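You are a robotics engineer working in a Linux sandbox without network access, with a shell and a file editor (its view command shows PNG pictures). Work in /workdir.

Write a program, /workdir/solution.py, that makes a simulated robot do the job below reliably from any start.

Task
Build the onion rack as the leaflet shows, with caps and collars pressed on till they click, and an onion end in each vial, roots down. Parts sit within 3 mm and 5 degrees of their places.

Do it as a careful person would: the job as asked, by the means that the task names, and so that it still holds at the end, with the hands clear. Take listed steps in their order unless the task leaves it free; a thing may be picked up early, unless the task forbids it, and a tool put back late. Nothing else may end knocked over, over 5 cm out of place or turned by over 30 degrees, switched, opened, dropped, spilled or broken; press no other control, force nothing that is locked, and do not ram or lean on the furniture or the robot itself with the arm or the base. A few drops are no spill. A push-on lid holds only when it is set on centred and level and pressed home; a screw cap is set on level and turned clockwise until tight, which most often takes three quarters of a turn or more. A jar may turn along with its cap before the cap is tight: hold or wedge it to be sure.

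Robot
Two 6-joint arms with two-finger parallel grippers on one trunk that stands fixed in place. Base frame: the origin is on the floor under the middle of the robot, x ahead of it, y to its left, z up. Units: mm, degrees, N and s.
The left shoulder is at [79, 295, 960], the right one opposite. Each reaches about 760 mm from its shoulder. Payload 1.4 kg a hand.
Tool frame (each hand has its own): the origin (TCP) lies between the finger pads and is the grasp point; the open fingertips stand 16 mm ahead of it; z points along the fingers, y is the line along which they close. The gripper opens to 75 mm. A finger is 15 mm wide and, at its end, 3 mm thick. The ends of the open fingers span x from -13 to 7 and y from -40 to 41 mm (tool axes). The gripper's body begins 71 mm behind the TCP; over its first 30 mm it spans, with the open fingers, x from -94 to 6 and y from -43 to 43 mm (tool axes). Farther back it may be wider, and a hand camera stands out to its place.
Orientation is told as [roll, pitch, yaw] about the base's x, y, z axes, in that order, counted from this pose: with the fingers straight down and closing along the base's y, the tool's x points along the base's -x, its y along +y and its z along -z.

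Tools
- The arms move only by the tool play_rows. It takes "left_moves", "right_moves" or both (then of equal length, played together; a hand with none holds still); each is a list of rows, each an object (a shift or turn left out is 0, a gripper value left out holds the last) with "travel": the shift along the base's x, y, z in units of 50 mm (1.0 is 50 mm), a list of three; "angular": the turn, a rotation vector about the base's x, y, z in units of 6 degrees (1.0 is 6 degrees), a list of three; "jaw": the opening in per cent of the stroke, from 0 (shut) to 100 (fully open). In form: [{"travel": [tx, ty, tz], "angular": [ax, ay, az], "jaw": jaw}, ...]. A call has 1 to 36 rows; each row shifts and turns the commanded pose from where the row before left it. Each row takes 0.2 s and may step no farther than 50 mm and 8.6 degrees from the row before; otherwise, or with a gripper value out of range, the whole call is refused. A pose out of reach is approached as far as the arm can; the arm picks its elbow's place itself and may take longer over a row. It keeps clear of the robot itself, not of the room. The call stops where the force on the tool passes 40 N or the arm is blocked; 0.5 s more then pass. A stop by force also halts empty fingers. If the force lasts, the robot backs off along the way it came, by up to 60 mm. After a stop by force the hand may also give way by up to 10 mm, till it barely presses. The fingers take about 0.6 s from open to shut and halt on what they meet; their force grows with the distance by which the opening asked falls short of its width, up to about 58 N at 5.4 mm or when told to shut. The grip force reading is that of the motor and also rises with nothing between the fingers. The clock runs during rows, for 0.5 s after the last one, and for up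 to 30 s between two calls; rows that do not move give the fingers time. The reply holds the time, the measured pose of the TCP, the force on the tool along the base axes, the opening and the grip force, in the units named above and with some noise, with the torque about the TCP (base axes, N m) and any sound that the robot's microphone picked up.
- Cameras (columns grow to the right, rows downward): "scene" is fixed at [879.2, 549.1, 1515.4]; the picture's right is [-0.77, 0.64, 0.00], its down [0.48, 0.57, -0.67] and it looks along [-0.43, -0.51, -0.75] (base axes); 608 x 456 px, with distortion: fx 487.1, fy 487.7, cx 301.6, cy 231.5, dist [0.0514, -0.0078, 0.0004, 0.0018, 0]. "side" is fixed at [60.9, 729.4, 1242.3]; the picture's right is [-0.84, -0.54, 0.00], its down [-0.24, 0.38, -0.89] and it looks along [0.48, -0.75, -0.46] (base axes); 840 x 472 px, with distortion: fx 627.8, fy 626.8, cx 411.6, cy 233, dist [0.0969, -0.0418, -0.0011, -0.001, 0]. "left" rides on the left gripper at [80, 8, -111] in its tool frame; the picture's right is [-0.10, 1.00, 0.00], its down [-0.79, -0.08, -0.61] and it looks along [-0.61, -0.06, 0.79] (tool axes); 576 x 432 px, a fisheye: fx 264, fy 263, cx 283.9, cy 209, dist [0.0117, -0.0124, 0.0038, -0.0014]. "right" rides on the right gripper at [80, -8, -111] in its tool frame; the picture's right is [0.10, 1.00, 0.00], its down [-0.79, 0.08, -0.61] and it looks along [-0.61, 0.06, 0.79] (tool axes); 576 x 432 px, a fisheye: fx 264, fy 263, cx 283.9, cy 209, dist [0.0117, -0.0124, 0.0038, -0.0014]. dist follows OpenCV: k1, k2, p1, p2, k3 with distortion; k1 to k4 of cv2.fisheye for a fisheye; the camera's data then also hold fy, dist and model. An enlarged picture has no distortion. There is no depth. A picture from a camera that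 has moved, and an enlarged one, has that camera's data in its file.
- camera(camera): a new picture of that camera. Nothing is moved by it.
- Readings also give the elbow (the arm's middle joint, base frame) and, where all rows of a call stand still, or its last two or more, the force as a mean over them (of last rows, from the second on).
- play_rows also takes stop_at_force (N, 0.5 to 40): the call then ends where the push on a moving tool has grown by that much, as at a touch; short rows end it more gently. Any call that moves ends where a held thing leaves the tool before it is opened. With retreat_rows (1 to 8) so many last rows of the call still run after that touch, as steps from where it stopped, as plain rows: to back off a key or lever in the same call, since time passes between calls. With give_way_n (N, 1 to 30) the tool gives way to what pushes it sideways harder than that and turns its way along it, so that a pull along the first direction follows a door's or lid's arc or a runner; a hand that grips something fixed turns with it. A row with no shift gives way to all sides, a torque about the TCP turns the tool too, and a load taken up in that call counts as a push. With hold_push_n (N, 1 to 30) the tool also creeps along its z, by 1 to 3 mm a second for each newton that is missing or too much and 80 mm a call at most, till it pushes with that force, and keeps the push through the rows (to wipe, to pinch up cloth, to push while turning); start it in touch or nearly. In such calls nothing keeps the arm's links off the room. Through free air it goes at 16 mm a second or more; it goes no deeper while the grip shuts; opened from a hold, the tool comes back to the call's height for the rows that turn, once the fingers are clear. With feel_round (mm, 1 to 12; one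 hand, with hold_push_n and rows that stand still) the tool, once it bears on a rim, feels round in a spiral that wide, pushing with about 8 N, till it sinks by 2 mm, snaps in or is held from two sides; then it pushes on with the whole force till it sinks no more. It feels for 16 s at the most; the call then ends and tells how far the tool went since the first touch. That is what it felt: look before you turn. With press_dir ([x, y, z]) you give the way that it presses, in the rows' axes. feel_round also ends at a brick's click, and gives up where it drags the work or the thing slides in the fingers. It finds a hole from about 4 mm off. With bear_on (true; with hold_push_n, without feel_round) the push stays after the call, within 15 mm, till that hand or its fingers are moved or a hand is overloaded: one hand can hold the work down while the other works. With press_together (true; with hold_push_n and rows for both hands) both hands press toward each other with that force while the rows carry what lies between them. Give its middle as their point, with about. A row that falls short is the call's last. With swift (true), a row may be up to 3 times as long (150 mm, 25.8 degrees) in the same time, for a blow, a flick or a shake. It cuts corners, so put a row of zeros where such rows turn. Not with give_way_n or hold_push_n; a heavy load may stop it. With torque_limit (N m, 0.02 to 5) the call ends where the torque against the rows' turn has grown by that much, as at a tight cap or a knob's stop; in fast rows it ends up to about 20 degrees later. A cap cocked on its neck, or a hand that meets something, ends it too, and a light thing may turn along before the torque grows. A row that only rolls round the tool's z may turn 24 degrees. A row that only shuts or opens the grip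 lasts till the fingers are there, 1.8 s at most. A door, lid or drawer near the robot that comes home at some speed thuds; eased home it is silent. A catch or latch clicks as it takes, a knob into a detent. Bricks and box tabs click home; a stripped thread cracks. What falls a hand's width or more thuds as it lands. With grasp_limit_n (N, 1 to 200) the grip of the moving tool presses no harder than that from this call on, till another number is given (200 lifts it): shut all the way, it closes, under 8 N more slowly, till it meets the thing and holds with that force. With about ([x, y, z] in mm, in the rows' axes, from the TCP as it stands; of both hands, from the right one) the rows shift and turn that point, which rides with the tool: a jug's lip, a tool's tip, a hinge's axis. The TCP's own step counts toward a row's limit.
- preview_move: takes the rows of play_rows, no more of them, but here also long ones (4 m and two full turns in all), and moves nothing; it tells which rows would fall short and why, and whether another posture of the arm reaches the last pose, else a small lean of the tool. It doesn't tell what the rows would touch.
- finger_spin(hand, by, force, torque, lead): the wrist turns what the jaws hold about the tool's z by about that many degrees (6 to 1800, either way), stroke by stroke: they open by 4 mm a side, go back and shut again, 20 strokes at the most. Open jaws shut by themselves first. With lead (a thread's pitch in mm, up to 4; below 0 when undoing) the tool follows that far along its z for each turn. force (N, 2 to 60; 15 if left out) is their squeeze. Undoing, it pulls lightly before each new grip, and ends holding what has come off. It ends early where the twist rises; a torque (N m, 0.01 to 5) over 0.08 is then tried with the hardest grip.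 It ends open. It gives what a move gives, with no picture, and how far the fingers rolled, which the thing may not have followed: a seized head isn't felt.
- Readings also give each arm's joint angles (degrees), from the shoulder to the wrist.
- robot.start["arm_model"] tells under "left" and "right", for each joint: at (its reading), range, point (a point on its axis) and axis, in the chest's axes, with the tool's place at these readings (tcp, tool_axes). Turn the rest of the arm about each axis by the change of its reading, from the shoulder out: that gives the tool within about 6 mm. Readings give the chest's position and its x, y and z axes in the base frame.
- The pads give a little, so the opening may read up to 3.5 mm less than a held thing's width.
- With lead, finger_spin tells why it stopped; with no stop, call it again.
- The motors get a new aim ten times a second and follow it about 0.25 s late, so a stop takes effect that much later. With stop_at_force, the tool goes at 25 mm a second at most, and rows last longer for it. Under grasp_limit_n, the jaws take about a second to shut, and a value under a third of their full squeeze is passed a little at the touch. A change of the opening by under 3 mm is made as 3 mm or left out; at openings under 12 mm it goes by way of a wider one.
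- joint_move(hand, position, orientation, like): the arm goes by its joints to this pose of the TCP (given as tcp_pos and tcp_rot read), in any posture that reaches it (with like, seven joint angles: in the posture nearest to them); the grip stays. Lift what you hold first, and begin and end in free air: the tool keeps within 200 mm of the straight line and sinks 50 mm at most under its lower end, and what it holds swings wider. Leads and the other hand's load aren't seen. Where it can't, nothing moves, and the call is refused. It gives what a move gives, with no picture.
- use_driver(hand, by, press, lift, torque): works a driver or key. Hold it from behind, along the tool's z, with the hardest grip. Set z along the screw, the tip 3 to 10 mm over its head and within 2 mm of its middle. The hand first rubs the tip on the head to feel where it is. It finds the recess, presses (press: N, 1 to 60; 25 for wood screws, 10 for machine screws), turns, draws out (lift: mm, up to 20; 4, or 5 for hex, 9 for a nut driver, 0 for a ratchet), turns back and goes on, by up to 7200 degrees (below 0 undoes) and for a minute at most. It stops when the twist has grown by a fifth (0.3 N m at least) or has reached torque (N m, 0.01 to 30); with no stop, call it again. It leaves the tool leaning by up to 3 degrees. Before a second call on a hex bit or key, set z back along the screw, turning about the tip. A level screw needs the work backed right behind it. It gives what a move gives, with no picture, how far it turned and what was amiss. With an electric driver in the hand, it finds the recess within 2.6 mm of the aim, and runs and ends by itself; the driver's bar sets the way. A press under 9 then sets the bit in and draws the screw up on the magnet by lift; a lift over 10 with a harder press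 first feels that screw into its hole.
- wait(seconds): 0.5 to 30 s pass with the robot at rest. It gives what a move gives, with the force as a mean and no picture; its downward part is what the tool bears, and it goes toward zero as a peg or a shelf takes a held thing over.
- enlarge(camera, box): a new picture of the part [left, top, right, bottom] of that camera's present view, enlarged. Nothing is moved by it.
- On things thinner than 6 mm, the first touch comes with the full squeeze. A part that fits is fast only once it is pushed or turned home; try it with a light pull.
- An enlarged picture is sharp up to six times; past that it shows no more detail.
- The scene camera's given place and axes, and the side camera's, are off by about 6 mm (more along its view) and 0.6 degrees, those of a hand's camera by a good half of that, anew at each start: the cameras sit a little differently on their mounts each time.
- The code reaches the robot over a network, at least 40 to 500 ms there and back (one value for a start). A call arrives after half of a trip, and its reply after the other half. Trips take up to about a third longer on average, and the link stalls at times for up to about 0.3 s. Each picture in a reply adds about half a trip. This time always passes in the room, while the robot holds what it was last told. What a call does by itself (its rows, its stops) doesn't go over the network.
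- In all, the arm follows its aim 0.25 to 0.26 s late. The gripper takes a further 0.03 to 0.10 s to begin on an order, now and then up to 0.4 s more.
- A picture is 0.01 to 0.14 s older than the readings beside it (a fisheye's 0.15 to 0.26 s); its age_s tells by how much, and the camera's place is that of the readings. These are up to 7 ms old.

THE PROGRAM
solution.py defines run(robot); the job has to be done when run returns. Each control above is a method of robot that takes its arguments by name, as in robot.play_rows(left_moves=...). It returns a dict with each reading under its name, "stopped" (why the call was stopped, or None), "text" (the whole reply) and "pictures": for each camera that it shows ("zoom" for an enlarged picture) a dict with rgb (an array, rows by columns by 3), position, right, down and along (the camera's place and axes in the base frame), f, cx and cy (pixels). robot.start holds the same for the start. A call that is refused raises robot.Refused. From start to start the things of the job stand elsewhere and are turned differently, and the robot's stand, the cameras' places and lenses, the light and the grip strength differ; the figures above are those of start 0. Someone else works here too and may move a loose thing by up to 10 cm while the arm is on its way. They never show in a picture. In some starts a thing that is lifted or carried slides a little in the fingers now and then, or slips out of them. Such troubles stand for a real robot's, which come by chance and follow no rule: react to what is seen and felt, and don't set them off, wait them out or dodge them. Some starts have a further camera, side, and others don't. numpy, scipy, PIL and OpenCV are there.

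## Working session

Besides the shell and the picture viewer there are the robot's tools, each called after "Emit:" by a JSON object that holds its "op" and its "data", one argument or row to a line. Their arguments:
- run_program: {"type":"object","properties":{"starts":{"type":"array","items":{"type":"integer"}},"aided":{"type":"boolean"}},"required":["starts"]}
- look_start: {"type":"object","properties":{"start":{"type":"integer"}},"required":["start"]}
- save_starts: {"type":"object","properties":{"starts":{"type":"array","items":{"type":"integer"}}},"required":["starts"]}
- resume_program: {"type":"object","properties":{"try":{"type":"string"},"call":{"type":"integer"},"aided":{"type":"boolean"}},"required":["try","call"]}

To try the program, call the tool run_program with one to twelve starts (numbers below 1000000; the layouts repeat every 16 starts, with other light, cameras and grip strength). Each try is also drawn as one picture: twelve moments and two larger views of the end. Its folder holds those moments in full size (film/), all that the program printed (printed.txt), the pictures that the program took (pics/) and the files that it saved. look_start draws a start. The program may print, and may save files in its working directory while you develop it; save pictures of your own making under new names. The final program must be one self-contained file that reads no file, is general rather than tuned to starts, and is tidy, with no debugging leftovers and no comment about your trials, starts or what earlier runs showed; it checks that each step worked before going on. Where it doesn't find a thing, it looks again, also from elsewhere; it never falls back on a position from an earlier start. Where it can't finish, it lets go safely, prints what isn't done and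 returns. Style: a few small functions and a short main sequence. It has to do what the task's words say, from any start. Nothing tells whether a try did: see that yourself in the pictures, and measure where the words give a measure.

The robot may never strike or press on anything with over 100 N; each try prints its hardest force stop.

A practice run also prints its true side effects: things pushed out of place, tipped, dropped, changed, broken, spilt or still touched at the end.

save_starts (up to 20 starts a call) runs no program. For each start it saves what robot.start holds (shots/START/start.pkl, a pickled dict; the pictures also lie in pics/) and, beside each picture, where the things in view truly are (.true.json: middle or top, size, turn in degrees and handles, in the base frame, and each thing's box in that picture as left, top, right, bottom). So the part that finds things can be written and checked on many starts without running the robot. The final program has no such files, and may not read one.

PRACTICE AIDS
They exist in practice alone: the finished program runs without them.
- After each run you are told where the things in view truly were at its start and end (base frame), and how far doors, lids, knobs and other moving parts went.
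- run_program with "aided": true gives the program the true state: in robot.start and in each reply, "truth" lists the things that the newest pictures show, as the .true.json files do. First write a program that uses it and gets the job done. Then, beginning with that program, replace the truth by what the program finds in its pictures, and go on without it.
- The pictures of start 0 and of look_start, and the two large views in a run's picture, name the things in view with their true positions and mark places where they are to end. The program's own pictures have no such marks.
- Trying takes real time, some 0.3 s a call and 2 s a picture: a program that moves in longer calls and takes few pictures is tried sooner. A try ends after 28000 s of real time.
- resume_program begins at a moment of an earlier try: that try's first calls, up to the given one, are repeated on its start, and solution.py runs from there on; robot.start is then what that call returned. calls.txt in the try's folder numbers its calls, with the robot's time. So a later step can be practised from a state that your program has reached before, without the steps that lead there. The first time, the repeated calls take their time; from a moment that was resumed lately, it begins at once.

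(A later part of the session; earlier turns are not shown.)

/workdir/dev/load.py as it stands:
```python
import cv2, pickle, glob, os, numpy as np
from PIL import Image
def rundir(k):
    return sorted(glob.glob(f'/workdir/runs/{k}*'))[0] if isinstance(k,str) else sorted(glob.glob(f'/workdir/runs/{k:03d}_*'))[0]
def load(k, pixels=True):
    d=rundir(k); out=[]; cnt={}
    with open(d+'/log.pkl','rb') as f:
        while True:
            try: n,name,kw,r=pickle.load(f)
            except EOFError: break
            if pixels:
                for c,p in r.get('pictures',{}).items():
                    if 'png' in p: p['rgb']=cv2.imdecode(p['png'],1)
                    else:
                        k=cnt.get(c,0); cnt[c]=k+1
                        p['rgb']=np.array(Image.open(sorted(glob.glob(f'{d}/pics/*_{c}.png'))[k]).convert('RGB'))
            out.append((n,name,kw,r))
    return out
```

```bash
cd /workdir && cat src/4_* src/5_*
```

```text
# ---------------------------------------------------------------- the arms

UPPER, FORE, WRIST = 264.0, np.array([245.0, 0, 60]), 74.0
TOOL = turn('y', 90) @ shift(44, 0, 166.3)
LIMITS = np.array([[-100, -45, 0, -88, -88, -118], [100, 100, 150, 88, 88, 118]])
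# How far each motor trails its command, and each link its motor.
FRICTION = np.array([0.18, 0.62, 0.33, 0.25, 0.34, 0.36])
PLAY = np.array([0.13, 0, 0, 0, 0.07, 0.07])
SAG = np.array([[0, 0.54, 0, 0, 0, 0], [0, 0.46, 0.28, 0, 0, 0], [0, 0.2, 0.12, 1, 0, 0]])
STIFFNESS = np.array([80.0, 80, 80, 10, 10, 10])
FULL_GAP = 75.0
FINGERTIP = np.array([6.0, 1.5, 16.0])
# A finger's corners as (x, distance from its pad, z) in tool axes.
FINGER = np.array([(x, y, z) for x, thick, z in [(6.5, 2.5, 16), (-6.5, 2.5, 16), (7, 6, -10), (-29, 6, -10),
                                                 (7, 23, -52), (-60, 16, -38), (7, 23, -62), (-98, 23, -50)]
                   for y in (0, thick)])


def hand_pieces(gap):
    """The corners of the two fingers and of the gripper's body in tool axes."""
    fingers = [(FINGER + [0, gap / 2, 0]) * [1, side, 1] for side in (-1, 1)]
    half = max(45, gap / 2 + 25)
    return fingers + [np.array([(x, y, z) for x in (8, -98) for y in np.linspace(-half, half, 7) for z in (-58, -88)])]


def forward(q):
    """The tool's pose, seen from the shoulder's foot, for the joint angles."""
    a, b, c, d, e, f = np.moveaxis(q, -1, 0)
    return (turn('z', a) @ shift(20, 0, 0) @ turn('y', b) @ shift(0, 0, UPPER) @ turn('y', c - 90) @ shift(FORE)
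            @ turn('y', d) @ shift(WRIST, 0, 0) @ turn('z', e) @ turn('x', f) @ TOOL)


def inverse(pose):
    """The joint angles for tool poses, or as near as the arm reaches, and how far they are inside its limits."""
    hand = pose @ inv(TOOL)
    a = np.degrees(np.arctan2(hand[..., 1, 3], hand[..., 0, 3]))
    hand = turn('z', -a) @ hand
    pitch = np.arctan2(-hand[..., 2, 0], hand[..., 0, 0])
    e, f = np.degrees([np.arcsin(np.clip(hand[..., 1, 0], -1, 1)), np.arctan2(-hand[..., 1, 2], hand[..., 1, 1])])
    out, up = hand[..., 0, 3] - 20 - WRIST * np.cos(pitch), hand[..., 2, 3] + WRIST * np.sin(pitch)
    fore = norm(FORE)
    beyond = np.maximum(np.hypot(out, up) - (UPPER + fore - 1.5), 0)
    span = np.hypot(out, up) - beyond
    bend = np.degrees(np.arccos(np.clip((span ** 2 - UPPER ** 2 - fore ** 2) / (2 * UPPER * fore), -1, 1)))
    lean = np.arccos(np.clip((UPPER ** 2 + span ** 2 - fore ** 2) / (2 * UPPER * span), -1, 1))
    b, c = np.degrees(np.arctan2(out, up) - lean), bend + np.degrees(np.arctan2(FORE[2], FORE[0]))
    d = np.degrees(pitch) - (b + c - 90)
    q = np.stack([a, b, c, d, e, f], -1)
    return q, np.minimum(bend - 5 - beyond, np.minimum(q - LIMITS[0], LIMITS[1] - q).min(-1))


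def sag(q):
    """How far the links hang below their motors."""
    upper, fore, hand = np.sin(np.radians(np.moveaxis(np.cumsum(q[..., 1:4], -1) - [0, 14, 0], -1, 0)))
    return np.stack([upper, fore, hand], -1) @ SAG


class Arm:
    """One arm with its gripper and camera. Its poses are true ones: the readings, corrected by the calibration."""

    def __init__(self, robot, side):
        self.robot, self.side, self.sign = robot, side, 1 if side == 'left' else -1
        self.reply, self.jaw, self.load, self.clicks, self.mishaps = robot.start, 100.0, None, 0, []
        joints = np.array(self.reply['arm_model'][side]['point']) + self.reply['chest position']
        self.foot = self.shoulder = shift(*joints[0, :2], joints[1, 2])
        self.zero, self.flex, self.offset = np.zeros(6), np.eye(4), twist([0, 0, 0, 0, -1, 0])
        self.mount = self.given_mount = inv(self.reading) @ View(self.reply['pictures'][side]).pose
        self.q, self.brightest, self.source = self.joints(self.reading), 0, None
        self.restart()

    @property
    def reading(self):
        roll, pitch, yaw = self.reply[self.side + '_tcp_rot']
        spin = turn('z', yaw) @ turn('y', pitch) @ turn('x', roll) @ turn('y', 180)
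        return shift(self.reply[self.side + '_tcp_pos']) @ spin

    @property
    def gap(self):
        return self.reply[self.side + '_finger_gap']

    @property
    def grips(self):
        """Whether there is something between the fingers."""
        return self.gap > 3 and self.reply[self.side + '_grip_force'] > 0.8

    @property
    def pose(self):
        return self.true(self.q)

    @property
    def held(self):
        """The part in the hand, where it is now."""
        return self.load.moved(self.pose)

    def joints(self, reading):
        return inverse(inv(self.shoulder) @ reading)[0]

    def origin(self, links):
        """Where the arm seems to stand. The readings are offset to make up for the joints' mean error, but this fades
        as the elbow straightens."""
        bend = np.maximum(links[..., 2] - 13.8, 0)
        outward = (turn('z', links[..., 0]) @ turn('y', links[..., 1] + bend / 2))[..., :3, 2]
        share = np.minimum(33 * np.sin(np.radians(bend / 2)) / (np.abs(outward @ self.offset[:3, 3]) + 1e-9), 1)
        return self.foot @ (np.eye(4) + share[..., None, None] * (self.offset - np.eye(4)))

    def true(self, q):
        links = q + self.zero + sag(q + self.zero)
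        return self.origin(links) @ forward(links) @ self.flex

    def solve(self, pose):
        links = np.array([0, 0, 90, 0, 0, 0])
        for _ in range(4):
            links, slack = inverse(inv(self.origin(links)) @ pose @ inv(self.flex))
        return links - sag(links - sag(links)) - self.zero, slack

    def restart(self):
        """Takes the arm to be commanded to where it stands, as it is after a stop."""
        self.aim, self.target, self.lag, self.way = self.reading, self.q, np.zeros(6), np.zeros(6)

    def play(self, path, gap=None, **options):
        """Sends the arm through joint angles, a row each, and tells whether it got through without a stop."""
        rows = []
        self.jaw = self.jaw if gap is None else float(np.clip(100 * gap / FULL_GAP, 0, 100))
        for q in path:
            self.way, self.target = np.clip(self.way + (q - self.target) / 0.06, -1, 1), q
            aim = self.shoulder @ forward(q + self.lag + (FRICTION + PLAY) * self.way)
            step, self.aim = gap_between(self.aim, aim), aim
            count = int(max(norm(step[:3]) / 48, norm(step[3:]) / 8.3)) + 1
            step = step / count / [50, 50, 50, 6, 6, 6]
            rows += count * [{'travel': step[:3].tolist(), 'angular': step[3:].tolist(), 'jaw': self.jaw}]
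        for first in range(0, len(rows), 36):
            self.reply = self.robot.play_rows(**{self.side + '_moves': rows[first:first + 36]}, **options)
            self.clicks += any(word in str(self.reply.get('heard')) for word in ('snap', 'click'))
            motors = self.joints(self.reading)
            self.q = np.clip(self.q, motors - PLAY, motors + PLAY)
            stopped = self.reply['stopped'] or 'short by' in self.reply['text']
            if stopped:
                self.restart()
            if self.load and (not self.grips or 'left the tool' in str(self.reply['stopped'])):
                kind, self.load = self.load.kind, None
                raise Trouble(f'the {kind} slipped out of the fingers')
            if stopped:
                return False
        return True

    def route(self, start, end, pace, straight):
        """Joint angles from one pose to another, about pace mm apart, easing in and out."""
        step = gap_between(start, end)
        count = int(max(norm(step[:3]), norm(step[3:]) * 5) / pace * 1.5) + 1
        shares = (1 - np.cos(np.linspace(0, np.pi, count + 1)[1:])) / 2
        if straight:
            return self.solve(np.array([displaced(start, share * step) for share in shares]))[0]
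        return np.outer(1 - shares, self.solve(start)[0]) + np.outer(shares, self.solve(end)[0])

    def glide(self, pose, pace=40.0, straight=True, **options):
        path = self.route(self.true(self.target), pose, pace, straight)
        return self.play([*path, path[-1], path[-1]], **options)

    def bear(self, steps, point):
        """Goes through steps, each a pose, the force to push with there through a point of the tool, and its rows."""
        path = [self.target]
        for pose, force, rows in steps:
            q = self.solve(pose)[0]
            spots = carry(self.true(q + 0.01 * np.vstack([np.zeros(6), np.eye(6)])), [point])[:, 0]
            torque = np.degrees((spots[1:] - spots[0]) / 0.01 @ force) / 1000
            path += list(np.linspace(path[-1], q + np.degrees(torque / STIFFNESS), rows + 1)[1:])
        return self.play([*path[1:], path[-1]])

    def relax(self):
        """Stops pushing, and stays where the arm is."""
        rows = int(np.abs(self.target - self.q).max() / 2) + 2
        self.play(np.linspace(self.target, self.q, rows + 1)[1:])

    def rest(self):
        """Learns by how much the arm, hanging free, is off its target."""
        self.lag, self.target = self.lag + self.target - self.q, self.q

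    def descend(self, pose, heights):
        """Comes down over a pose through free air by stages, each of which corrects the error of the one before."""
        for height in heights:
            self.rest()
            self.glide(raised(pose, height), 10)

    def view(self, picture):
        """Makes a view of this hand's picture, with the true camera pose and the hand masked."""
        view = View(picture)
        view.q = self.joints(view.pose @ inv(self.given_mount)) + self.q - self.joints(self.reading)
        view.pose = self.true(view.q) @ self.mount
        for piece in hand_pieces(self.gap):
            view.cover(carry(view.pose @ inv(self.mount), piece))
        return view

    def look(self, points=None, margin=12):
        """Takes a wide picture, or an enlarged one round the points."""
        if points is None:
            return self.view(self.robot.camera(camera=self.side)['pictures'][self.side])
        wide = View(self.robot.start['pictures'][self.side])
        wide.pose = self.pose @ self.mount
        pixels, size = wide.project(points), np.array(wide.rgb.shape[1::-1])
        half = np.clip(np.ptp(pixels, axis=0).max() / 2 + margin, 50, 170)
        centre = np.clip((pixels.min(0) + pixels.max(0)) / 2, half, size - half)
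        box = [int(edge) for edge in (*(centre - half), *(centre + half))]
        return self.view(self.robot.enlarge(camera=self.side, box=box)['pictures']['zoom'])

    def find_fingertips(self):
        """Corrects the camera's place on the hand from where it sees the two open fingertips. Each call adds a picture
        with another background, and only the fingers stay dark in all of them."""
        tips = np.array([(FINGERTIP + [0, FULL_GAP / 2, 0]) * [1, side, 1] for side in (-1, 1)])
        self.mount = self.given_mount
        view = self.look(carry(self.pose, tips), 25)
        view.pose = self.mount
        self.brightest = np.maximum(self.brightest, ndimage.gaussian_filter(view.rgb.max(2).astype(float), 0.8))
        seen = []
        for u, v in view.project(tips).astype(int):
            half = int(0.085 * view.focal[0])
            left, top = max(u - half, 0), max(v - half, 0)
            patch = self.brightest[top:v + half, left:u + half]
            labels, _ = ndimage.label(patch < np.percentile(patch, [3, 60]) @ [0.6, 0.4])
            rows, columns = np.nonzero(labels == np.bincount(labels[-1], labels[-1] > 0).argmax())
            seen.append([left + columns[rows <= rows.min() + 0.004 * view.focal[0]].mean(), top + rows.min() - 0.5])
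        fit = least_squares(lambda x: (view.project(tips + x) - seen).ravel(), np.zeros(3))
        if np.abs(fit.fun).max() > 0.007 * view.focal[0] or norm(fit.x) > 20:
            return False
        self.mount = shift(-fit.x) @ self.given_mount
        return True

    def calibrate(self, sightings, base):
        """Fits the arm's errors to sightings of the base, each the joint angles and the camera's pose as seen from the
        base. Returns where this arm finds the base, starting from a rough pose."""
        q, seen = (np.array(column) for column in zip(*sightings))
        usual = inverse(tool_pose([(x, self.sign * y, -130) for x in (250, 400) for y in (-250, 50)], 0, 0))[0]
        spread = np.array([[0.8, 0.4, 0.4, 3, 3, 3], [1.5, 1.5, 1.5, 0.4, 0.4, 0.4], [15, 15, 15, 0.3, 0.3, 1],
                           [60, 60, 0.5, 0.01, 0.01, 15]])

        def adopt(x):
            self.zero, flex, offset, move = x.reshape(4, 6) * spread
            self.flex, self.offset = twist(flex), twist(offset - [0, 0, 0, 0, 1, 0])
            return displaced(base, move)

        def misfit(x):
            errors = [gap_between(a, b) for a, b in zip(adopt(x) @ seen, self.true(q) @ self.mount)]
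            strays = (self.true(usual) - self.shoulder @ forward(usual))[:, :3, 3]
            return np.r_[(errors / np.repeat([1.2, 0.2], 3)).ravel(), strays.ravel() / 4, x]

        return adopt(least_squares(misfit, np.zeros(24), loss='soft_l1').x)


# ---------------------------------------------------------------- planning grasps and ways

Grip = namedtuple('Grip', 'gap shut headings holds')
ROUND, SQUARE = np.arange(0, 360, 10)[:, None], np.arange(0, 360, 10).reshape(4, 9)
OBLONG = np.array([[82, 90, 98], [262, 270, 278]])
WEBS = [(0, 28.5, 0), (-56, 28.5, 2), (56, 28.5, 2), (-125.5, 55, 30), (125.5, 55, 30)]
# The fingers close from gap to shut: all the way on hard parts, only a little under its width on an onion. Headings in
# one column are alike by the part's symmetry. A hold is x and z in the part, x and z in the tool, the part's width
# there and what speaks against it. The rail is held by a web beside one of its wide holes, deep or by the fingertips.
GRIPS = {
    'post': Grip(42, 0, SQUARE, [(0, 49, 0, 7, 26, 0), (0, 71, 0, 8, 12, 3)]),
    'rail': Grip(50, 0, OBLONG, [(x, 12, -3, 3.8, width, cost) for x, width, cost in WEBS]
                 + [(x, 12, -2, 8.3, width - 4, cost + 2) for x, width, cost in WEBS]),
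    'cap': Grip(40, 0, ROUND, [(0, 13, 0, 8, 24, 0), (0, 14, 0, 12, 24, 1), (0, 14, -5, 14, 24, 4)]),
    'vial': Grip(46, 0, ROUND, [(0, 79, 0, 8, 32, 0), (0, 84, 0, 8, 32, 1.5)]),
    'collar': Grip(48, 0, ROUND, [(0, 15, 0, 8, 34, 0), (0, 16, 0, 12, 34, 2)]),
    'onion': Grip(28, 9, ROUND, [(0, 72, 0, z, 11, cost) for z, cost in ((9, 0), (11.5, 0.5), (13, 1), (14, 2))]),
}
PITCHES = np.arange(-120, 121, 3)


def hand_balls(gap):
    """Balls, each (x, y, z, radius) in tool axes, that fill the hand and its camera."""
    balls = [(88, y, -120, 16) for y in (-8, 8)] + [(x, 0, -123, 9) for x in (25, 45, 65)]
    balls += [(x, y, -72, 19) for x in (-84, -57, -31, -5) for y in (-32, 0, 32)]
    balls += [(-43, 0, z, radius) for z, radius in ((-105, 38), (-140, 38), (-190, 52))]
    for z, back, radius in (14.7, 6.5, 1.3), (8, 13, 1.8), (0, 20, 2.5), (-10, 29, 4), (-22, 40, 7), (-44, 85, 13):
        for x in np.linspace(6.5 - radius, radius - back, 3 + int(back / 20)):
            balls += [(x, side * (gap / 2 + radius), z, radius) for side in (-1, 1)]
    return np.array(balls, float)


def room(poses, balls, things):
    """How far each ball, at each pose, is from the table and the things."""
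    centres = carry(poses, balls[:, :3])
    distance = centres[..., 2] - TABLE
    for thing in things:
        distance = np.minimum(distance, thing.distance(centres))
    return distance - balls[:, 3]


@lru_cache
def grasps(kind):
    """The tool poses, in a part's axes, that hold it, and what speaks against each; both as [symmetry, grasp]."""
    grip, poses, costs = GRIPS[kind], [], []
    for x, z, side, depth, width, cost in grip.holds:
        poses.append(tool_pose([x, 0, z], grip.headings[..., None], PITCHES) @ shift(-side, 0, -depth))
        balls = hand_balls(width + 0.5)
        fouled = (Thing(kind, np.eye(4)).distance(carry(poses[-1], balls[:, :3])) < balls[:, 3]).any(-1)
        if kind == 'rail':
            slant = np.maximum(PITCHES - 24, 0) / 8
            poses[-1][0] = shift(np.outer(-1 - 0.9 * slant, Y)) @ poses[-1][0]
            poses[-1][1] = turn('z', 180) @ poses[-1][0]
            fouled[:] = np.abs(PITCHES - 27) > 27
            cost = cost + slant ** 2 + 4 * (grip.headings[..., None] % 90 > 0)
        costs.append(np.where(fouled, np.inf, cost))
    count = len(grip.headings)
    return np.stack(poses, 2).reshape(count, -1, 4, 4), np.stack(costs, 2).reshape(count, -1)


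def strain(arm, poses, gap, things):
    """What speaks against tool poses: joints near their limits, a leaning hand, things that are close by or that block
    the camera's view, and a likeness to poses at which something went wrong."""
    costs = np.full(len(poses), np.inf)
    usable = np.flatnonzero((inverse(inv(arm.foot) @ poses)[1] > -30) & (poses[:, 2, 2] < 0.3))
    q, slack = arm.solve(poses[usable])
    slack = np.minimum(slack, arm.solve(raised(poses[usable], 40))[1] + 6)
    usable, q, slack = (values[slack > 2] for values in (usable, q, slack))
    poses = poses[usable]
    free = room(poses, hand_balls(gap), things)
    eyes, spots = (raised(poses, 25) @ arm.mount)[:, :3, 3], carry(poses, [8 * Z])[:, 0]
    unlike = [(((poses - pose) / [0.3, 0.3, 0.3, 40]) ** 2).sum((1, 2)) for pose in arm.mishaps]
    costs[usable] = (np.where(free.min(-1) > 0.5, 0.5 * np.exp(-np.maximum(free, 0) / 4).sum(-1), np.inf)
                     + 6 * np.exp(-slack / 8) + (q[:, 4] / 50) ** 2 + (q[:, 5] / 70) ** 2
                     + ((poses[:, 2, 0] + 0.25) / 0.5) ** 2 + 10 * np.maximum(poses[:, 2, 2] + 0.3, 0)
                     + 30 * np.any([thing.hides(eyes, spots, 1) for thing in things], 0)
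                     + 6 * np.exp(np.negative(unlike)).sum(0))
    return costs


Stop = namedtuple('Stop', 'pose costs')
Move = namedtuple('Move', 'cost arm grasp goal')


def rate(arms, kind, pose, things):
    """A part's pose with what each grasp would cost each arm there."""
    poses, costs = grasps(kind)
    usable = np.isfinite(costs)
    near = [thing for thing in things if thing.distance(pose[None, :3, 3])[0] < 330]
    rated = {arm: costs.copy() for arm in arms}
    for arm in arms:
        rated[arm][usable] += strain(arm, pose @ poses[usable], GRIPS[kind].gap, near)
    return Stop(pose, rated)


def best_move(kind, start, end):
    """The best arm and grasp to take a part from one stop to another, and the goal turned to suit that grasp."""
    moves = []
    for arm in start.costs:
        first, second = start.costs[arm], end.costs[arm]
        total = first.min(0) + second.min(0)
        k = total.argmin()
        poses = grasps(kind)[0][:, k]
        grasp = poses[first[:, k].argmin()]
        moves.append(Move(total[k], arm, grasp, end.pose @ poses[second[:, k].argmin()] @ inv(grasp)))
    return min(moves, key=lambda move: move.cost)


def free_poses(arms, kind, table, things):
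    """Poses just over the table, in easy reach and well clear of everything, at which a part can be put down."""
    cells = grid((150, 800), (-720, 560), 5, TABLE + 4)
    clear = np.min([thing.distance(cells) for thing in things] + [-table.distance(cells) - 10], 0)
    spots = cells[6:90:3, ::3].reshape(-1, 3) - 4 * Z
    poses = []
    for yaw in {'onion': range(0, 360, 30), 'rail': range(0, 180, 20), 'post': range(0, 90, 30)}.get(kind, [0]):
        points = spots[:, None] + Thing(kind, resting(kind, yaw)).skin
        space = sample(clear, (points - cells[0, 0])[..., 1::-1] / 5).min(1)
        for arm in arms:
            merit = np.minimum(space, 55) - 0.1 * np.abs(norm(spots[:, :2] - arm.foot[:2, 3], axis=1) - 380)
            merit[space < 12] = -np.inf
            for _ in range(3):
                if np.isfinite(merit.max()):
                    spot = spots[merit.argmax()]
                    poses.append(shift(spot + 3 * Z) @ resting(kind, yaw))
                    merit[norm(spots - spot, axis=1) < 70] = -np.inf
    return poses


def bulk(arm):
    """Balls in tool axes that fill the hand, as wide as it is or will be, and its load."""
    balls = hand_balls(max(arm.gap, arm.jaw * FULL_GAP / 100))
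    return np.vstack([balls, np.pad(arm.load.skin, ((0, 0), (0, 1)))]) if arm.load else balls


def travel(arm, pose, things):
    """Takes the hand, with its load, up, over the things and down to a pose."""
    balls, start = bulk(arm), arm.true(arm.target)

    def way(height, straight, paces):
        above = [raised(end, max(0, height - room(end, balls, []).min())) for end in (start, pose)]
        legs = zip((start, *above), (*above, pose), paces, (True, straight, True))
        return np.clip(np.vstack([arm.route(*leg) for leg in legs]), *LIMITS)

    def shortfall(path):
        poses = arm.true(path)
        free = room(poses, balls, things).min(1)
        wanted = [free[end] + 0.25 * norm(poses[:, :2, 3] - poses[end, :2, 3], axis=1) for end in (0, -1)]
        jump = np.abs(np.diff(path, axis=0)).max()
        return max(0, (np.minimum(np.minimum(*wanted), 20) - free).max() - 1) + 100 * (jump > 8)

    best = (np.inf,)
    for height, straight in product(range(100, 300, 20), (False, True)):
        best = min(best, (shortfall(way(height, straight, (8, 8, 8))), height, straight))
        if best[0] == 0:
            break
    path = way(*best[1:], (25, 40, 25))
    if not arm.play([*path, path[-1], path[-1]]) and norm(gap_between(arm.pose, pose)) > 25:
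        raise Trouble(f'the {arm.side} arm was stopped on its way')
    arm.rest()


def park(arm, things):
    pose = tool_pose([270, arm.sign * 380, 1000], 0, 0)
    if norm(gap_between(arm.pose, pose)) > 30:
        travel(arm, pose, things)
```

```bash
cd /workdir && cat src/8_* src/9_*; cat dev/fits.py; cat dev/logger.py dev/hooks.py
```

```text
# ---------------------------------------------------------------- handling parts

SEEN = 0.4  # the share of its edges by which a thing counts as seen
# Some parts go straight down into their places. After a miss, the aim is nudged along the camera's line of sight, where
# it is least sure. The others are drawn in sideways, and after a miss that way is swung round.
NUDGES = {'rail': 2, 'cap': 2.5, 'onion': 6}
ATTEMPTS = [(0, 0), (0, 0), (40, -1), (-40, 1), (0, -2)]
# How a part may have swung about the line of the grip, how it may have rolled, and how loosely it sits otherwise.
LOOSENESS = {'rail': (range(-5, 36, 5), (0, -2, 2, -4, 4), [3, 3, 1, 1.5, 1.5, 2]),
             'onion': ([0], [0], [3, 0.5, 1, 1, 1, 0.2])}


def look_round(arm, things, margin=12):
    return arm.look(None if things[0].kind == 'rail' else np.vstack([thing.skin for thing in things]), margin)


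def lift(arm, height):
    arm.glide(raised(arm.pose, height), 10)
    arm.rest()


def attainable(arm, pose, things):
    return arm.solve(pose)[1] > -2 and room(pose, hand_balls(arm.gap), things).min() > -4


def line_up(bench, arm, part, grasp):
    """Brings the open fingers down round a loose part, and looks at it twice on the way."""
    others = bench.things(part)
    yaw = 0.01 if GRIPS[part.kind].headings is ROUND and tilt_of(part.pose) < 45 else 4
    flat = part.kind in STANDS and room(part.pose @ grasp, hand_balls(0), []).min() < 4
    travel(arm, raised(part.pose @ grasp, 45), bench.things())
    for heights, reach, turns in ([22], 16, yaws_of(part)), ([9, -3 * flat], 3, [0]):
        view = look_round(arm, [part], 8 + 1.5 * reach)
        if refit(view, [part], others, shift(part.middle), [6, 6, 2, 0.3, 0.3, yaw], reach, turns, SEEN) < SEEN:
            raise Trouble(f'the {part.kind} is not where it was seen')
        if not attainable(arm, raised(part.pose @ grasp, 2), others):
            raise Trouble(f'the {part.kind} cannot be gripped as planned')
        arm.descend(part.pose @ grasp, heights)


def pick(bench, arm, part, grasp):
    """Grips a loose part and lifts it."""
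    grip = GRIPS[part.kind]
    by_end = abs(grasp[0, 3]) > 100
    gap = FULL_GAP if by_end else grip.gap
    bench.make_room(arm)
    arm.jaw = 100 * gap / FULL_GAP
    line_up(bench, arm, part, grasp)
    error = gap_between(np.eye(4), inv(arm.pose) @ part.pose @ grasp)
    arm.play([arm.target] * 6, gap=grip.shut, grasp_limit_n=200 if grip.shut else 60)
    if not arm.grips or all(abs(arm.gap + 1.5 - hold[4]) > 3.5 for hold in grip.holds):
        arm.play([arm.target] * 2, gap=gap)
        lift(arm, 35)
        raise Trouble(f'the fingers did not close properly on the {part.kind}')
    if part.kind == 'rail':  # the pads turn it square to themselves
        grasp = displaced(grasp, np.r_[0, 0, 0, -wrap(yaw_of(grasp @ turn('z', 90)), 180) * Z])
    arm.load, arm.source = Thing(part.kind, twist(error * [1, 0, 1, 0, 1, 0]) @ inv(grasp)), part.pose
    bench.loose.remove(part)
    lift(arm, 30)


def release(arm):
    arm.relax()
    kind, arm.load = arm.load.kind, None
    arm.play([arm.target] * 2, gap=max(GRIPS[kind].gap, arm.gap + 15))
    lift(arm, 35)


def look_at_load(arm, view, others):
    """Corrects the load's pose in the hand from a picture, and tells whether it is seen. It turns most easily about
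    the line of the grip, but a slim onion does not show that to the camera."""
    tool = view.pose @ inv(arm.mount)
    swings, rolls, spread = LOOSENESS.get(arm.load.kind, (range(-20, 21, 5), [0], [3, 3, 1, 1, 1, 2]))
    guesses = [arm.load.moved(tool @ twist(np.r_[0, 0, 0, roll * arm.load.pose[:3, 1]])) for roll in rolls]
    pivot = tool @ shift(0, 0, 8) @ turn('x', 90)
    shares = [refit(view, [guess], others, pivot, spread, 7, swings) for guess in guesses]
    best = np.argmax(shares - 0.03 * np.abs(rolls))
    if shares[best] >= SEEN:
        arm.load.pose = inv(tool) @ guesses[best].pose
    return shares[best] >= SEEN


def tool_for(arm, goal, height=0, aside=(0, 0, 0), spin=(0, 0, 0)):
    """The tool's pose that has the load's foot at a height over its goal, moved aside and turned about that foot."""
    return displaced(raised(goal, height), np.r_[aside, spin]) @ inv(arm.load.pose)


def set_down(bench, arm, goal):
    """Puts the load down on the table, under a pose just over it."""
    travel(arm, tool_for(arm, goal, 25), bench.things())
    look_at_load(arm, look_round(arm, [arm.held]), bench.things())
    arm.descend(tool_for(arm, goal), [10, 3])
    arm.rest()
    arm.bear([(tool_for(arm, goal, -3), -1 * Z, 4)], np.zeros(3))
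    bench.loose.append(Thing(arm.load.kind, raised(goal, -3)))
    release(arm)


def put_away(bench, arm):
    """Puts the load down wherever that is easiest, or else back where it came from, leaning no more than the way it
    sits in the hand demands."""
    kind, grip, skin = arm.load.kind, GRIPS[arm.load.kind], Thing(arm.load.kind, np.eye(4)).skin
    poses = np.array(free_poses([arm], kind, bench.table, bench.things()) or [raised(arm.source, 3)])[:, None]
    poses = (poses @ turn('z', grip.headings[:, 0] - grip.headings[0, 0])).reshape(-1, 4, 4)
    bench.make_room(arm)
    for lean in 0, 12, -12, 25, -25, 45, -45:
        goals = poses @ twist(np.r_[0, 0, 0, lean * arm.load.pose[1, :3]])
        goals[:, 2, 3] += carry(poses, skin)[..., 2].min(1) - carry(goals, skin)[..., 2].min(1)
        costs = strain(arm, raised(goals, 3) @ inv(arm.load.pose), grip.gap, bench.things())
        if np.isfinite(costs).any():
            set_down(bench, arm, goals[costs.argmin()])
            bench.loose[-1].pose = raised(poses[costs.argmin()], -3)
            return
    raise Trouble(f'there is no room to put the {kind} down')


def sight(bench, arm, goal, reach):
    """Corrects what is known of the load and of the rack by a look at both. Returns where the goal, which is given in
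    the base's axes, then lies."""
    kind, seat = arm.load.kind, SEATS[arm.load.kind]
    mouth = Thing('mouth', raised(bench.rack[0].pose @ goal, seat.mouth), [(28, 28, 0, -10, 0)])
    view = look_round(arm, [arm.held, mouth])
    if not look_at_load(arm, view, bench.rack):
        raise Trouble(f'the {kind} is not in the hand as it was gripped')
    if kind == 'onion':
        view = look_round(arm, [mouth], 80)
    pivot, spread = shift(mouth.pose[:3, 3]), [4, 4, 3, 0.5, 0.5, 1]
    share = refit(view, bench.rack, [arm.held], pivot, spread, reach, (0, -1.5, 1.5), SEEN)
    if share < SEEN and (kind != 'onion' or view.shows(view.project(mouth.skin)).mean() > 0.7):
        raise Trouble('the rack is not where it was seen')
    place = bench.rack[0].pose @ goal
    if not attainable(arm, tool_for(arm, place, max(0, seat.free - 3)), bench.things()):
        raise Trouble(f'the {kind} cannot be put in as it now sits in the hand')
    return place


def height_over(arm, goal):
    """How far the load's highest end is over its goal."""
    return (arm.held.skin - Thing(arm.load.kind, goal).skin)[:, 2].max()


def way_in(arm, goal, swing):
    """The level direction in which the load's foot is drawn into its hole, or zeros if it is to go straight down."""
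    if arm.load.kind in NUDGES:
        return np.zeros(3)
    way = turn('z', swing)[:3, :3] @ (arm.foot - goal)[:3, 3] * [1, 1, 0]
    if arm.load.kind == 'post':
        way = max((goal[:3, :3] @ [a, b, 0] for a in (-1, 1) for b in (-1, 1)), key=way.dot) * [1, 1, 0]
    return way / norm(way)


def slanted(arm, goal, way, height):
    """The tool's pose that has the load's foot at a height, a little short of its hole, its leading edge dipped."""
    return tool_for(arm, goal, height, -7 * way, 8 * np.cross(Z, way))


def enter(arm, goal, way):
    """Lowers the load's foot into the mouth of its hole. A dipped edge is drawn against the hole's wall first."""
    seat = SEATS[arm.load.kind]
    start = slanted(arm, goal, way, seat.mouth)
    arm.descend(start, [9, 4.5])
    arm.rest()
    if way.any():
        steps = [(start, -2 * Z, 4), (raised(shift(7 * way) @ start, -1), 2 * way - 2.5 * Z, 6),
                 (tool_for(arm, goal, seat.mouth - 3), 1.5 * way - 2.5 * Z, 5)]
    else:
        steps = [(raised(start, -3), 0 * Z, 3)]
    arm.bear(steps + [(tool_for(arm, goal, max(0, seat.mouth - 12)), -2 * Z, 4)], arm.load.pose[:3, 3])
    return height_over(arm, goal) < seat.entered


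def sink(arm, goal):
    """Lowers a part that has entered its hole, and rocks it about the hole's mouth if it catches."""
    seat = SEATS[arm.load.kind]
    mouth = shift(goal[:3, 3] + (seat.mouth - 6) * Z)
    for rock in 0, 2, 3.5:
        steps, height = [], height_over(arm, goal)
        if rock:
            for angle in np.arange(20) * 40:
                cone = twist(np.r_[0, 0, 0, min(1, angle / 360) * rock * turn('z', angle)[:3, 0]])
                steps.append((mouth @ cone @ inv(mouth) @ tool_for(arm, goal, height - 3), -2.5 * Z, 1))
        elif height > seat.drop + 25:
            steps.append((tool_for(arm, goal, seat.drop + 14), 0 * Z, 10))
        push = 0 if seat.drop else -2
        arm.bear(steps + [(tool_for(arm, goal, seat.drop + 2), push * Z, 5)], arm.load.pose[:3, 3])
        if height_over(arm, goal) < seat.free:
            return True
    return False


def press(arm, goal):
    """Presses the load home, harder and harder until it clicks."""
    foot, pose = arm.load.pose[:3, 3], arm.pose
    for force in 12, 19, 26, 32:
        if arm.clicks or not arm.bear([(pose, -force * Z, 4), (pose, -force * Z, 2)], foot):
            break
    arm.bear([(pose, -2 * Z, 5)], foot)
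    return arm.clicks > 0


def check_seat(bench, arm, part):
    """Looks at a part that has been put in. Counts it to the rack or, if it is not seated, to the loose parts."""
    place = inv(bench.rack[0].pose) @ part.pose
    for spread, reach in ([0.5, 0.5, 4, 2, 2, 0.5], 8), ([3, 3, 8, 5, 5, 2], 20):
        view = look_round(arm, [part])
        sure = refit(view, bench.rack, [part], shift(part.middle), [3, 3, 2, 0.5, 0.5, 1], 5, least=SEEN) > 0.5
        part.pose = bench.rack[0].pose @ place
        seen = Thing(part.kind, part.pose)
        share = refit(view, [seen], bench.rack, shift(part.pose[:3, 3]), spread, reach)
        if sure and share > 0.55 and norm(seen.middle - part.middle) < (6 if part.kind == 'onion' else 3.5):
            return bench.rack.append(part)
        lift(arm, 20)
    if not sure or share < 0.65:
        raise Trouble(f'the {part.kind} is not to be seen in its place')
    bench.loose.append(seen)


def insert(bench, arm, goal):
    """Sets the load into its place on the rack and lets go of it."""
    kind, seat, place = arm.load.kind, SEATS[arm.load.kind], goal
    goal = inv(bench.rack[0].pose) @ goal
    arm.clicks = 0
    travel(arm, slanted(arm, place, way_in(arm, place, 0), seat.hover), bench.things())
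    for attempt, (swing, nudge) in enumerate(ATTEMPTS):
        way, aside = way_in(arm, place, swing), shift(nudge * NUDGES.get(kind, 0) * np.cross(arm.pose[:3, 1], Z))
        if attempt:
            arm.glide(slanted(arm, aside @ place, way, seat.hover), 10)
        place = sight(bench, arm, goal, 10 if kind == 'onion' else 18)
        arm.descend(slanted(arm, aside @ place, way, seat.mouth), [(seat.hover - seat.mouth) / 2 + 1])
        place = sight(bench, arm, goal, 4)
        if (enter(arm, aside @ place, way) or arm.clicks) and (sink if seat.free else press)(arm, place):
            release(arm)
            part = Thing(kind, place)
            return check_seat(bench, arm, part) if seat.free else bench.rack.append(part)
        arm.relax()
        lift(arm, seat.mouth + 16 - height_over(arm, place))
    raise Trouble(f'the {kind} does not go into its place')


# ---------------------------------------------------------------- the job

DETOUR = 8
QUARTERS = [(450, 250), (450, -300), (620, -200), (620, 150)]


def plan(bench, kind):
    """The easiest next move for a loose part of a kind: the part, the move, and whether it ends on the rack. If no
    grasp suits both where the part lies and where it belongs, it is first put down elsewhere."""
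    arms, things, drop = bench.arms, bench.things(), SEATS[kind].drop
    starts = {part: rate(arms, kind, part.pose, bench.things(part)) for part in bench.loose if part.kind == kind}
    if not starts:
        raise Trouble(f'no loose {kind} is to be seen')
    ends = [rate(arms, kind, raised(bench.seat(kind, x), drop), things) for x in bench.vacant(kind)]
    options = []
    for (part, start), end in product(starts.items(), ends):
        move = best_move(kind, start, end)
        options.append((move.cost, part, move._replace(goal=raised(move.goal, -drop)), True))
    if min(option[0] for option in options) > 3 * DETOUR:
        for pose in free_poses(arms, kind, bench.table, things):
            stop = rate(arms, kind, pose, things)
            onward = min(best_move(kind, stop, end).cost for end in ends)
            for part, start in starts.items():
                move = best_move(kind, start, stop)
                options.append((move.cost + onward + DETOUR, part, move, False))
    cost, *choice = min(options, key=lambda option: option[0])
    if not np.isfinite(cost):
        raise Trouble(f'no hand can take the next {kind} to its place')
    return choice


def advance(bench, kind):
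    """Makes the next move with a part of a kind, and remembers the tool's pose if that goes wrong."""
    bench.set_rack(bench.rack[0].pose)
    part, move, final = plan(bench, kind)
    pose = part.pose @ move.grasp
    try:
        pick(bench, move.arm, part, move.grasp)
        pose = move.goal @ move.grasp
        (insert if final else set_down)(bench, move.arm, move.goal)
    except Trouble:
        move.arm.mishaps.append(pose)
        bench.focus = pose[:2, 3]
        raise


def empty_hands(bench):
    for arm in bench.arms:
        if arm.load:
            put_away(bench, arm)


def install(bench, kind):
    """Puts all parts of a kind onto the rack. After each mishap it looks round again."""
    for attempt in range(6 + 3 * len(SEATS[kind].places)):
        try:
            if bench.focus is not None:
                look_again(bench, kind)
                empty_hands(bench)
            if bench.vacant(kind):
                advance(bench, kind)
            if not bench.vacant(kind):
                return
        except Trouble as trouble:
            print(f'Looking again: {trouble}.')
            if bench.focus is None:
                bench.focus = QUARTERS[attempt % 4]
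    raise Trouble(f'not every {kind} could be put in')


def run(robot):
    bench = Bench(robot)
    try:
        survey(bench)
        for kind in SEATS:
            install(bench, kind)
        print('The rack is built.')
    except (Trouble, robot.Refused) as trouble:
        missing = [f'{len(bench.vacant(kind))} x {kind}' for kind in SEATS if bench.vacant(kind)]
        print(f'Not done, because {trouble}. Still to be put in: {", ".join(missing)}.')
        with suppress(Trouble, robot.Refused):
            empty_hands(bench)
    for arm in bench.arms:
        with suppress(Trouble, robot.Refused):
            park(arm, bench.things())
"""fits.py run calls(comma list or a-b) [cols scale] [-b]: draws the fits (blue before, red after) in the pictures of those calls"""
from dbg import *
import pickle
from load import rundir
def records(key):
    with open(rundir(key)+'/log.pkl','rb') as f:
        while True:
            try: yield pickle.load(f)
            except EOFError: return
def show(key,want):
    pics={}; ims={}; notes={}
    for n,name,kw,r in records(key):
        if name in('camera','enlarge') and n in want:
            pics[n]=p=list(r['pictures'].values())[0]; p['rgb']=cv2.imdecode(p['png'],1); ims[n]=p['rgb'].copy(); cv2.putText(ims[n],key[-2:]+':'+str(n),(4,20),0,.7,(255,0,255),2)
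        if name=='note' and kw.get('what')=='align' and kw['pic'] in pics:
            N=notes.setdefault(kw['pic'],{}); k=kw['things'][0][0]
            if k not in N or kw['share']-.12>N[k]['share']: N[k]=kw
    for n,N in notes.items():
        for line,(k,kw) in enumerate(N.items()):
            v=View(pics[n]); v.pose=kw['pose']
            for piece in hand_pieces(kw['gap']): v.cover(carry(kw['tool'],piece))
            oth=[Thing(*t) for t in kw['others']]
            try:
                if '-b' in sys.argv: draw(v,[Thing(*t) for t in kw['things']],oth,(0,80,255),ims[n])
                draw(v,[Thing(k_,kw['move']@p,s) for k_,p,s in kw['things']],oth,(255,0,0) if line==0 else (255,255,0),ims[n])
            except Exception as e: print(e)
            cv2.putText(ims[n],'%s %.2f'%(k,kw['share']),(4,42+22*line),0,.7,(255,0,255),2)
    return list(ims.values())
if __name__=='__main__':
    ims=[]; a=[]
    for x in sys.argv[1:]:
        if ':' in x:
            key,calls=x.split(':'); want=set()
            for c in calls.split(','):
                lo,_,hi=c.partition('-'); want|=set(range(int(lo),int(hi or lo)+1))
            ims+=show(key,want)
        elif x[0]!='-': a.append(x)
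    mont(ims,'/tmp/m1.png',int(a[0]) if a else 4,float(a[1]) if len(a)>1 else .8)
import cv2, pickle as _pk, time as _tm
class Logged:
    """Development wrapper: keeps every call and reply (without pixels)."""
    def __init__(s, robot):
        s._r = robot; s.start = robot.start; s.Refused = robot.Refused; s.n = 0
        s._f = open('log.pkl', 'wb'); s._put('start', {}, robot.start)
    def _put(s, name, kw, r):
        r = dict(r); r['pictures'] = {c: {**{k: v for k, v in p.items() if k != 'rgb'}, 'png': cv2.imencode('.png', p['rgb'])[1]} for c, p in r.get('pictures', {}).items()}
        _pk.dump((s.n, name, kw, r), s._f); s._f.flush()
    def note(s, **kw):
        _pk.dump((s.n, 'note', kw, {}), s._f); s._f.flush()
    def __getattr__(s, name):
        def call(**kw):
            s.n += 1
            r = getattr(s._r, name)(**kw); s._put(name, kw, r); return r
        return call


# ---- development hooks
import time as _time
np.set_printoptions(precision=1, suppress=True, linewidth=200)
KINDS = {'slate base': 'base', 'square post': 'post', 'vial rail': 'rail', 'growing vial': 'vial', 'green onion end': 'onion', 'post cap': 'cap', 'vial collar': 'collar'}
_dbg = dict(robot=None, quiet=True, bench=None)


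def say(*a):
    _dbg['robot'].note(what='say', text=' '.join(str(x) for x in a))


def _wrap(name):
    def deco(g):
        f = globals()[name]
        globals()[name] = lambda *a, **k: g(f, *a, **k)
    return deco


@_wrap('refit')
def _(f, view, things, others, pivot, spread, reach, turns=(0,), least=0.0):
    before = [(t.kind, t.pose, t.solids) for t in things]
    share = f(view, things, others, pivot, spread, reach, turns, least)
    move = things[0].pose @ inv(before[0][1])
    _dbg['robot'].note(what='align', pose=view.pose, things=before, others=[(t.kind, t.pose, t.solids) for t in others],
                       pivot=pivot, spread=spread, reach=reach, move=move, share=share, pic=view.number, tool=view.tool, gap=view.gap)
    _dbg['last'] = share, gap_between(pivot, move @ pivot); _dbg.setdefault('shares', []).append(share)
    return share


_view = Arm.view
def _numbered(self, picture):
    view = _view(self, picture); view.number = self.robot.n; view.tool = view.pose @ inv(self.mount); view.gap = self.gap
    return view
Arm.view = _numbered


def _true(arm, kind, near):
    T = [t for t in arm.reply.get('truth', []) if KINDS.get(t['name']) == kind]
    B = [t for t in arm.reply.get('truth', []) if t['name'] == 'slate base']
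    if B: _dbg['B'] = B[0]
    if not T or 'B' not in _dbg or not _dbg['bench'].rack: return None
    base = _dbg['bench'].rack[0].pose
    B = shift(*_dbg['B']['centre'][:2], 740) @ turn('z', _dbg['B']['yaw'])
    if B[:3, 0] @ base[:3, 0] < 0: B = B @ turn('z', 180)
    W = base @ inv(B)
    t = min(T, key=lambda t: norm(carry(W, [t['centre']])[0] - near))
    d = carry(W, [t['centre']])[0] - near
    return (d, t['tilt']) if norm(d) < 150 else None


@_wrap('calibrate')
def _(f, arm, base):
    base, views = f(arm, base)
    _dbg['robot'].note(what='cal', side=arm.side, zero=arm.zero, flex=arm.flex, mount=arm.mount, foot=arm.foot, base=base, offset=arm.offset)
    say('CAL', arm.side, 'zero', arm.zero, 'offset', gap_between(np.eye(4), arm.offset), 'foot', gap_between(arm.shoulder, arm.foot), 'shares', np.round(_dbg.pop('bases', []), 2).tolist())
    return base, views


@_wrap('fit_base')
def _(f, *a):
    r = f(*a); _dbg.setdefault('bases', []).append(r[0]); return r


@_wrap('take_stock')
def _(f, bench, views):
    t0 = _time.process_time(); f(bench, views)
    _dbg['robot'].note(what='stock', views=[(v.number, v.pose, v.tool, v.gap) for v in views], things=[(t.kind, t.pose, t.solids) for t in bench.things()], table=(bench.table.pose, bench.table.solids), rack=len(bench.rack))
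    say('STOCK %.0fs' % (_time.process_time() - t0), 'base', bench.rack[0].middle, np.round(_dbg.pop('bases', []), 2).tolist(), 'rack', len(bench.rack), *['%s%s' % (t.kind, t.middle.astype(int)[:2].tolist()) for t in bench.loose])


@_wrap('plan')
def _(f, bench, kind):
    t0 = _time.process_time(); part, m, final = f(bench, kind)
    pitch = lambda p: -np.degrees(np.arctan2(p[2, 0], -p[2, 2]))
    say('PLAN', kind, m.arm.side, 'final' if final else 'relay', part.middle.astype(int), '->', m.goal[:3, 3].astype(int), 'cost %.1f pitch %.0f>%.0f' % (m.cost, pitch(part.pose @ m.grasp), pitch(m.goal @ m.grasp)),
        'hold', m.grasp[:3, 3], 't=%.0f cpu %.0f' % (m.arm.reply['clock'], _time.process_time() - t0))
    return part, m, final


@_wrap('pick')
def _(f, bench, arm, part, grasp):
    before = part.middle; f(bench, arm, part, grasp)
    say('  picked: moved', part.middle - before, 'share %.2f' % _dbg['last'][0], 'gap', arm.gap, 'load', gap_between(inv(grasp), arm.load.pose)[:3], 'true', _true(arm, part.kind, arm.held.middle))


@_wrap('look_at_load')
def _(f, arm, view, others):
    before = arm.load.pose; _dbg['shares'] = []; r = f(arm, view, others); _dbg['load'] = max(_dbg['shares']), gap_between(before, arm.load.pose); return r


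@_wrap('sight')
def _(f, bench, arm, goal, reach):
    try:
        return f(bench, arm, goal, reach)
    finally:
        say('  sight load %.2f' % _dbg['load'][0], _dbg['load'][1], 'rack %.2f' % _dbg['last'][0], _dbg['last'][1][:3], 'tilt %.0f' % tilt_of(arm.held.pose), 'true', _true(arm, arm.load.kind, arm.held.middle))


def _traced(name):
    @_wrap(name)
    def _(f, arm, goal, *a):
        r = f(arm, goal, *a)
        say('  ', name, r, 'h %.1f' % height_over(arm, goal), gap_between(goal, arm.held.pose), 'F', arm.reply[arm.side + '_ft_force'], 'gap', arm.gap, 'clicks', arm.clicks,
            'true', _true(arm, arm.load.kind, Thing(arm.load.kind, goal).middle))
        return r


for _n in ('enter', 'sink', 'press'):
    _traced(_n)


@_wrap('check_seat')
def _(f, bench, arm, part):
    n = arm.robot.n
    try:
        f(bench, arm, part)
    finally:
        say('  CHECK', part.kind, '%.2f' % _dbg['last'][0], _dbg['last'][1], 'true', _true(arm, part.kind, part.middle), 'calls', arm.robot.n - n, 'ok' if part in bench.rack else 'REJECTED')


@_wrap('set_down')
def _(f, bench, arm, goal):
    f(bench, arm, goal); part = bench.loose[-1]; say('  set down', part.kind, 'load %.2f' % _dbg['load'][0], _dbg['load'][1], 'true', _true(arm, part.kind, part.middle))


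_init = Trouble.__init__
def _trouble(self, text):
    _init(self, text)
    if text != 'out of sight': say('TROUBLE', text)
Trouble.__init__ = _trouble

_Bench = Bench.__init__
def _bench(self, robot):
    _Bench(self, robot); _dbg['bench'] = self
Bench.__init__ = _bench


@_wrap('run')
def _(f, robot):
    _dbg['robot'] = Logged(robot); f(_dbg['robot'])
```

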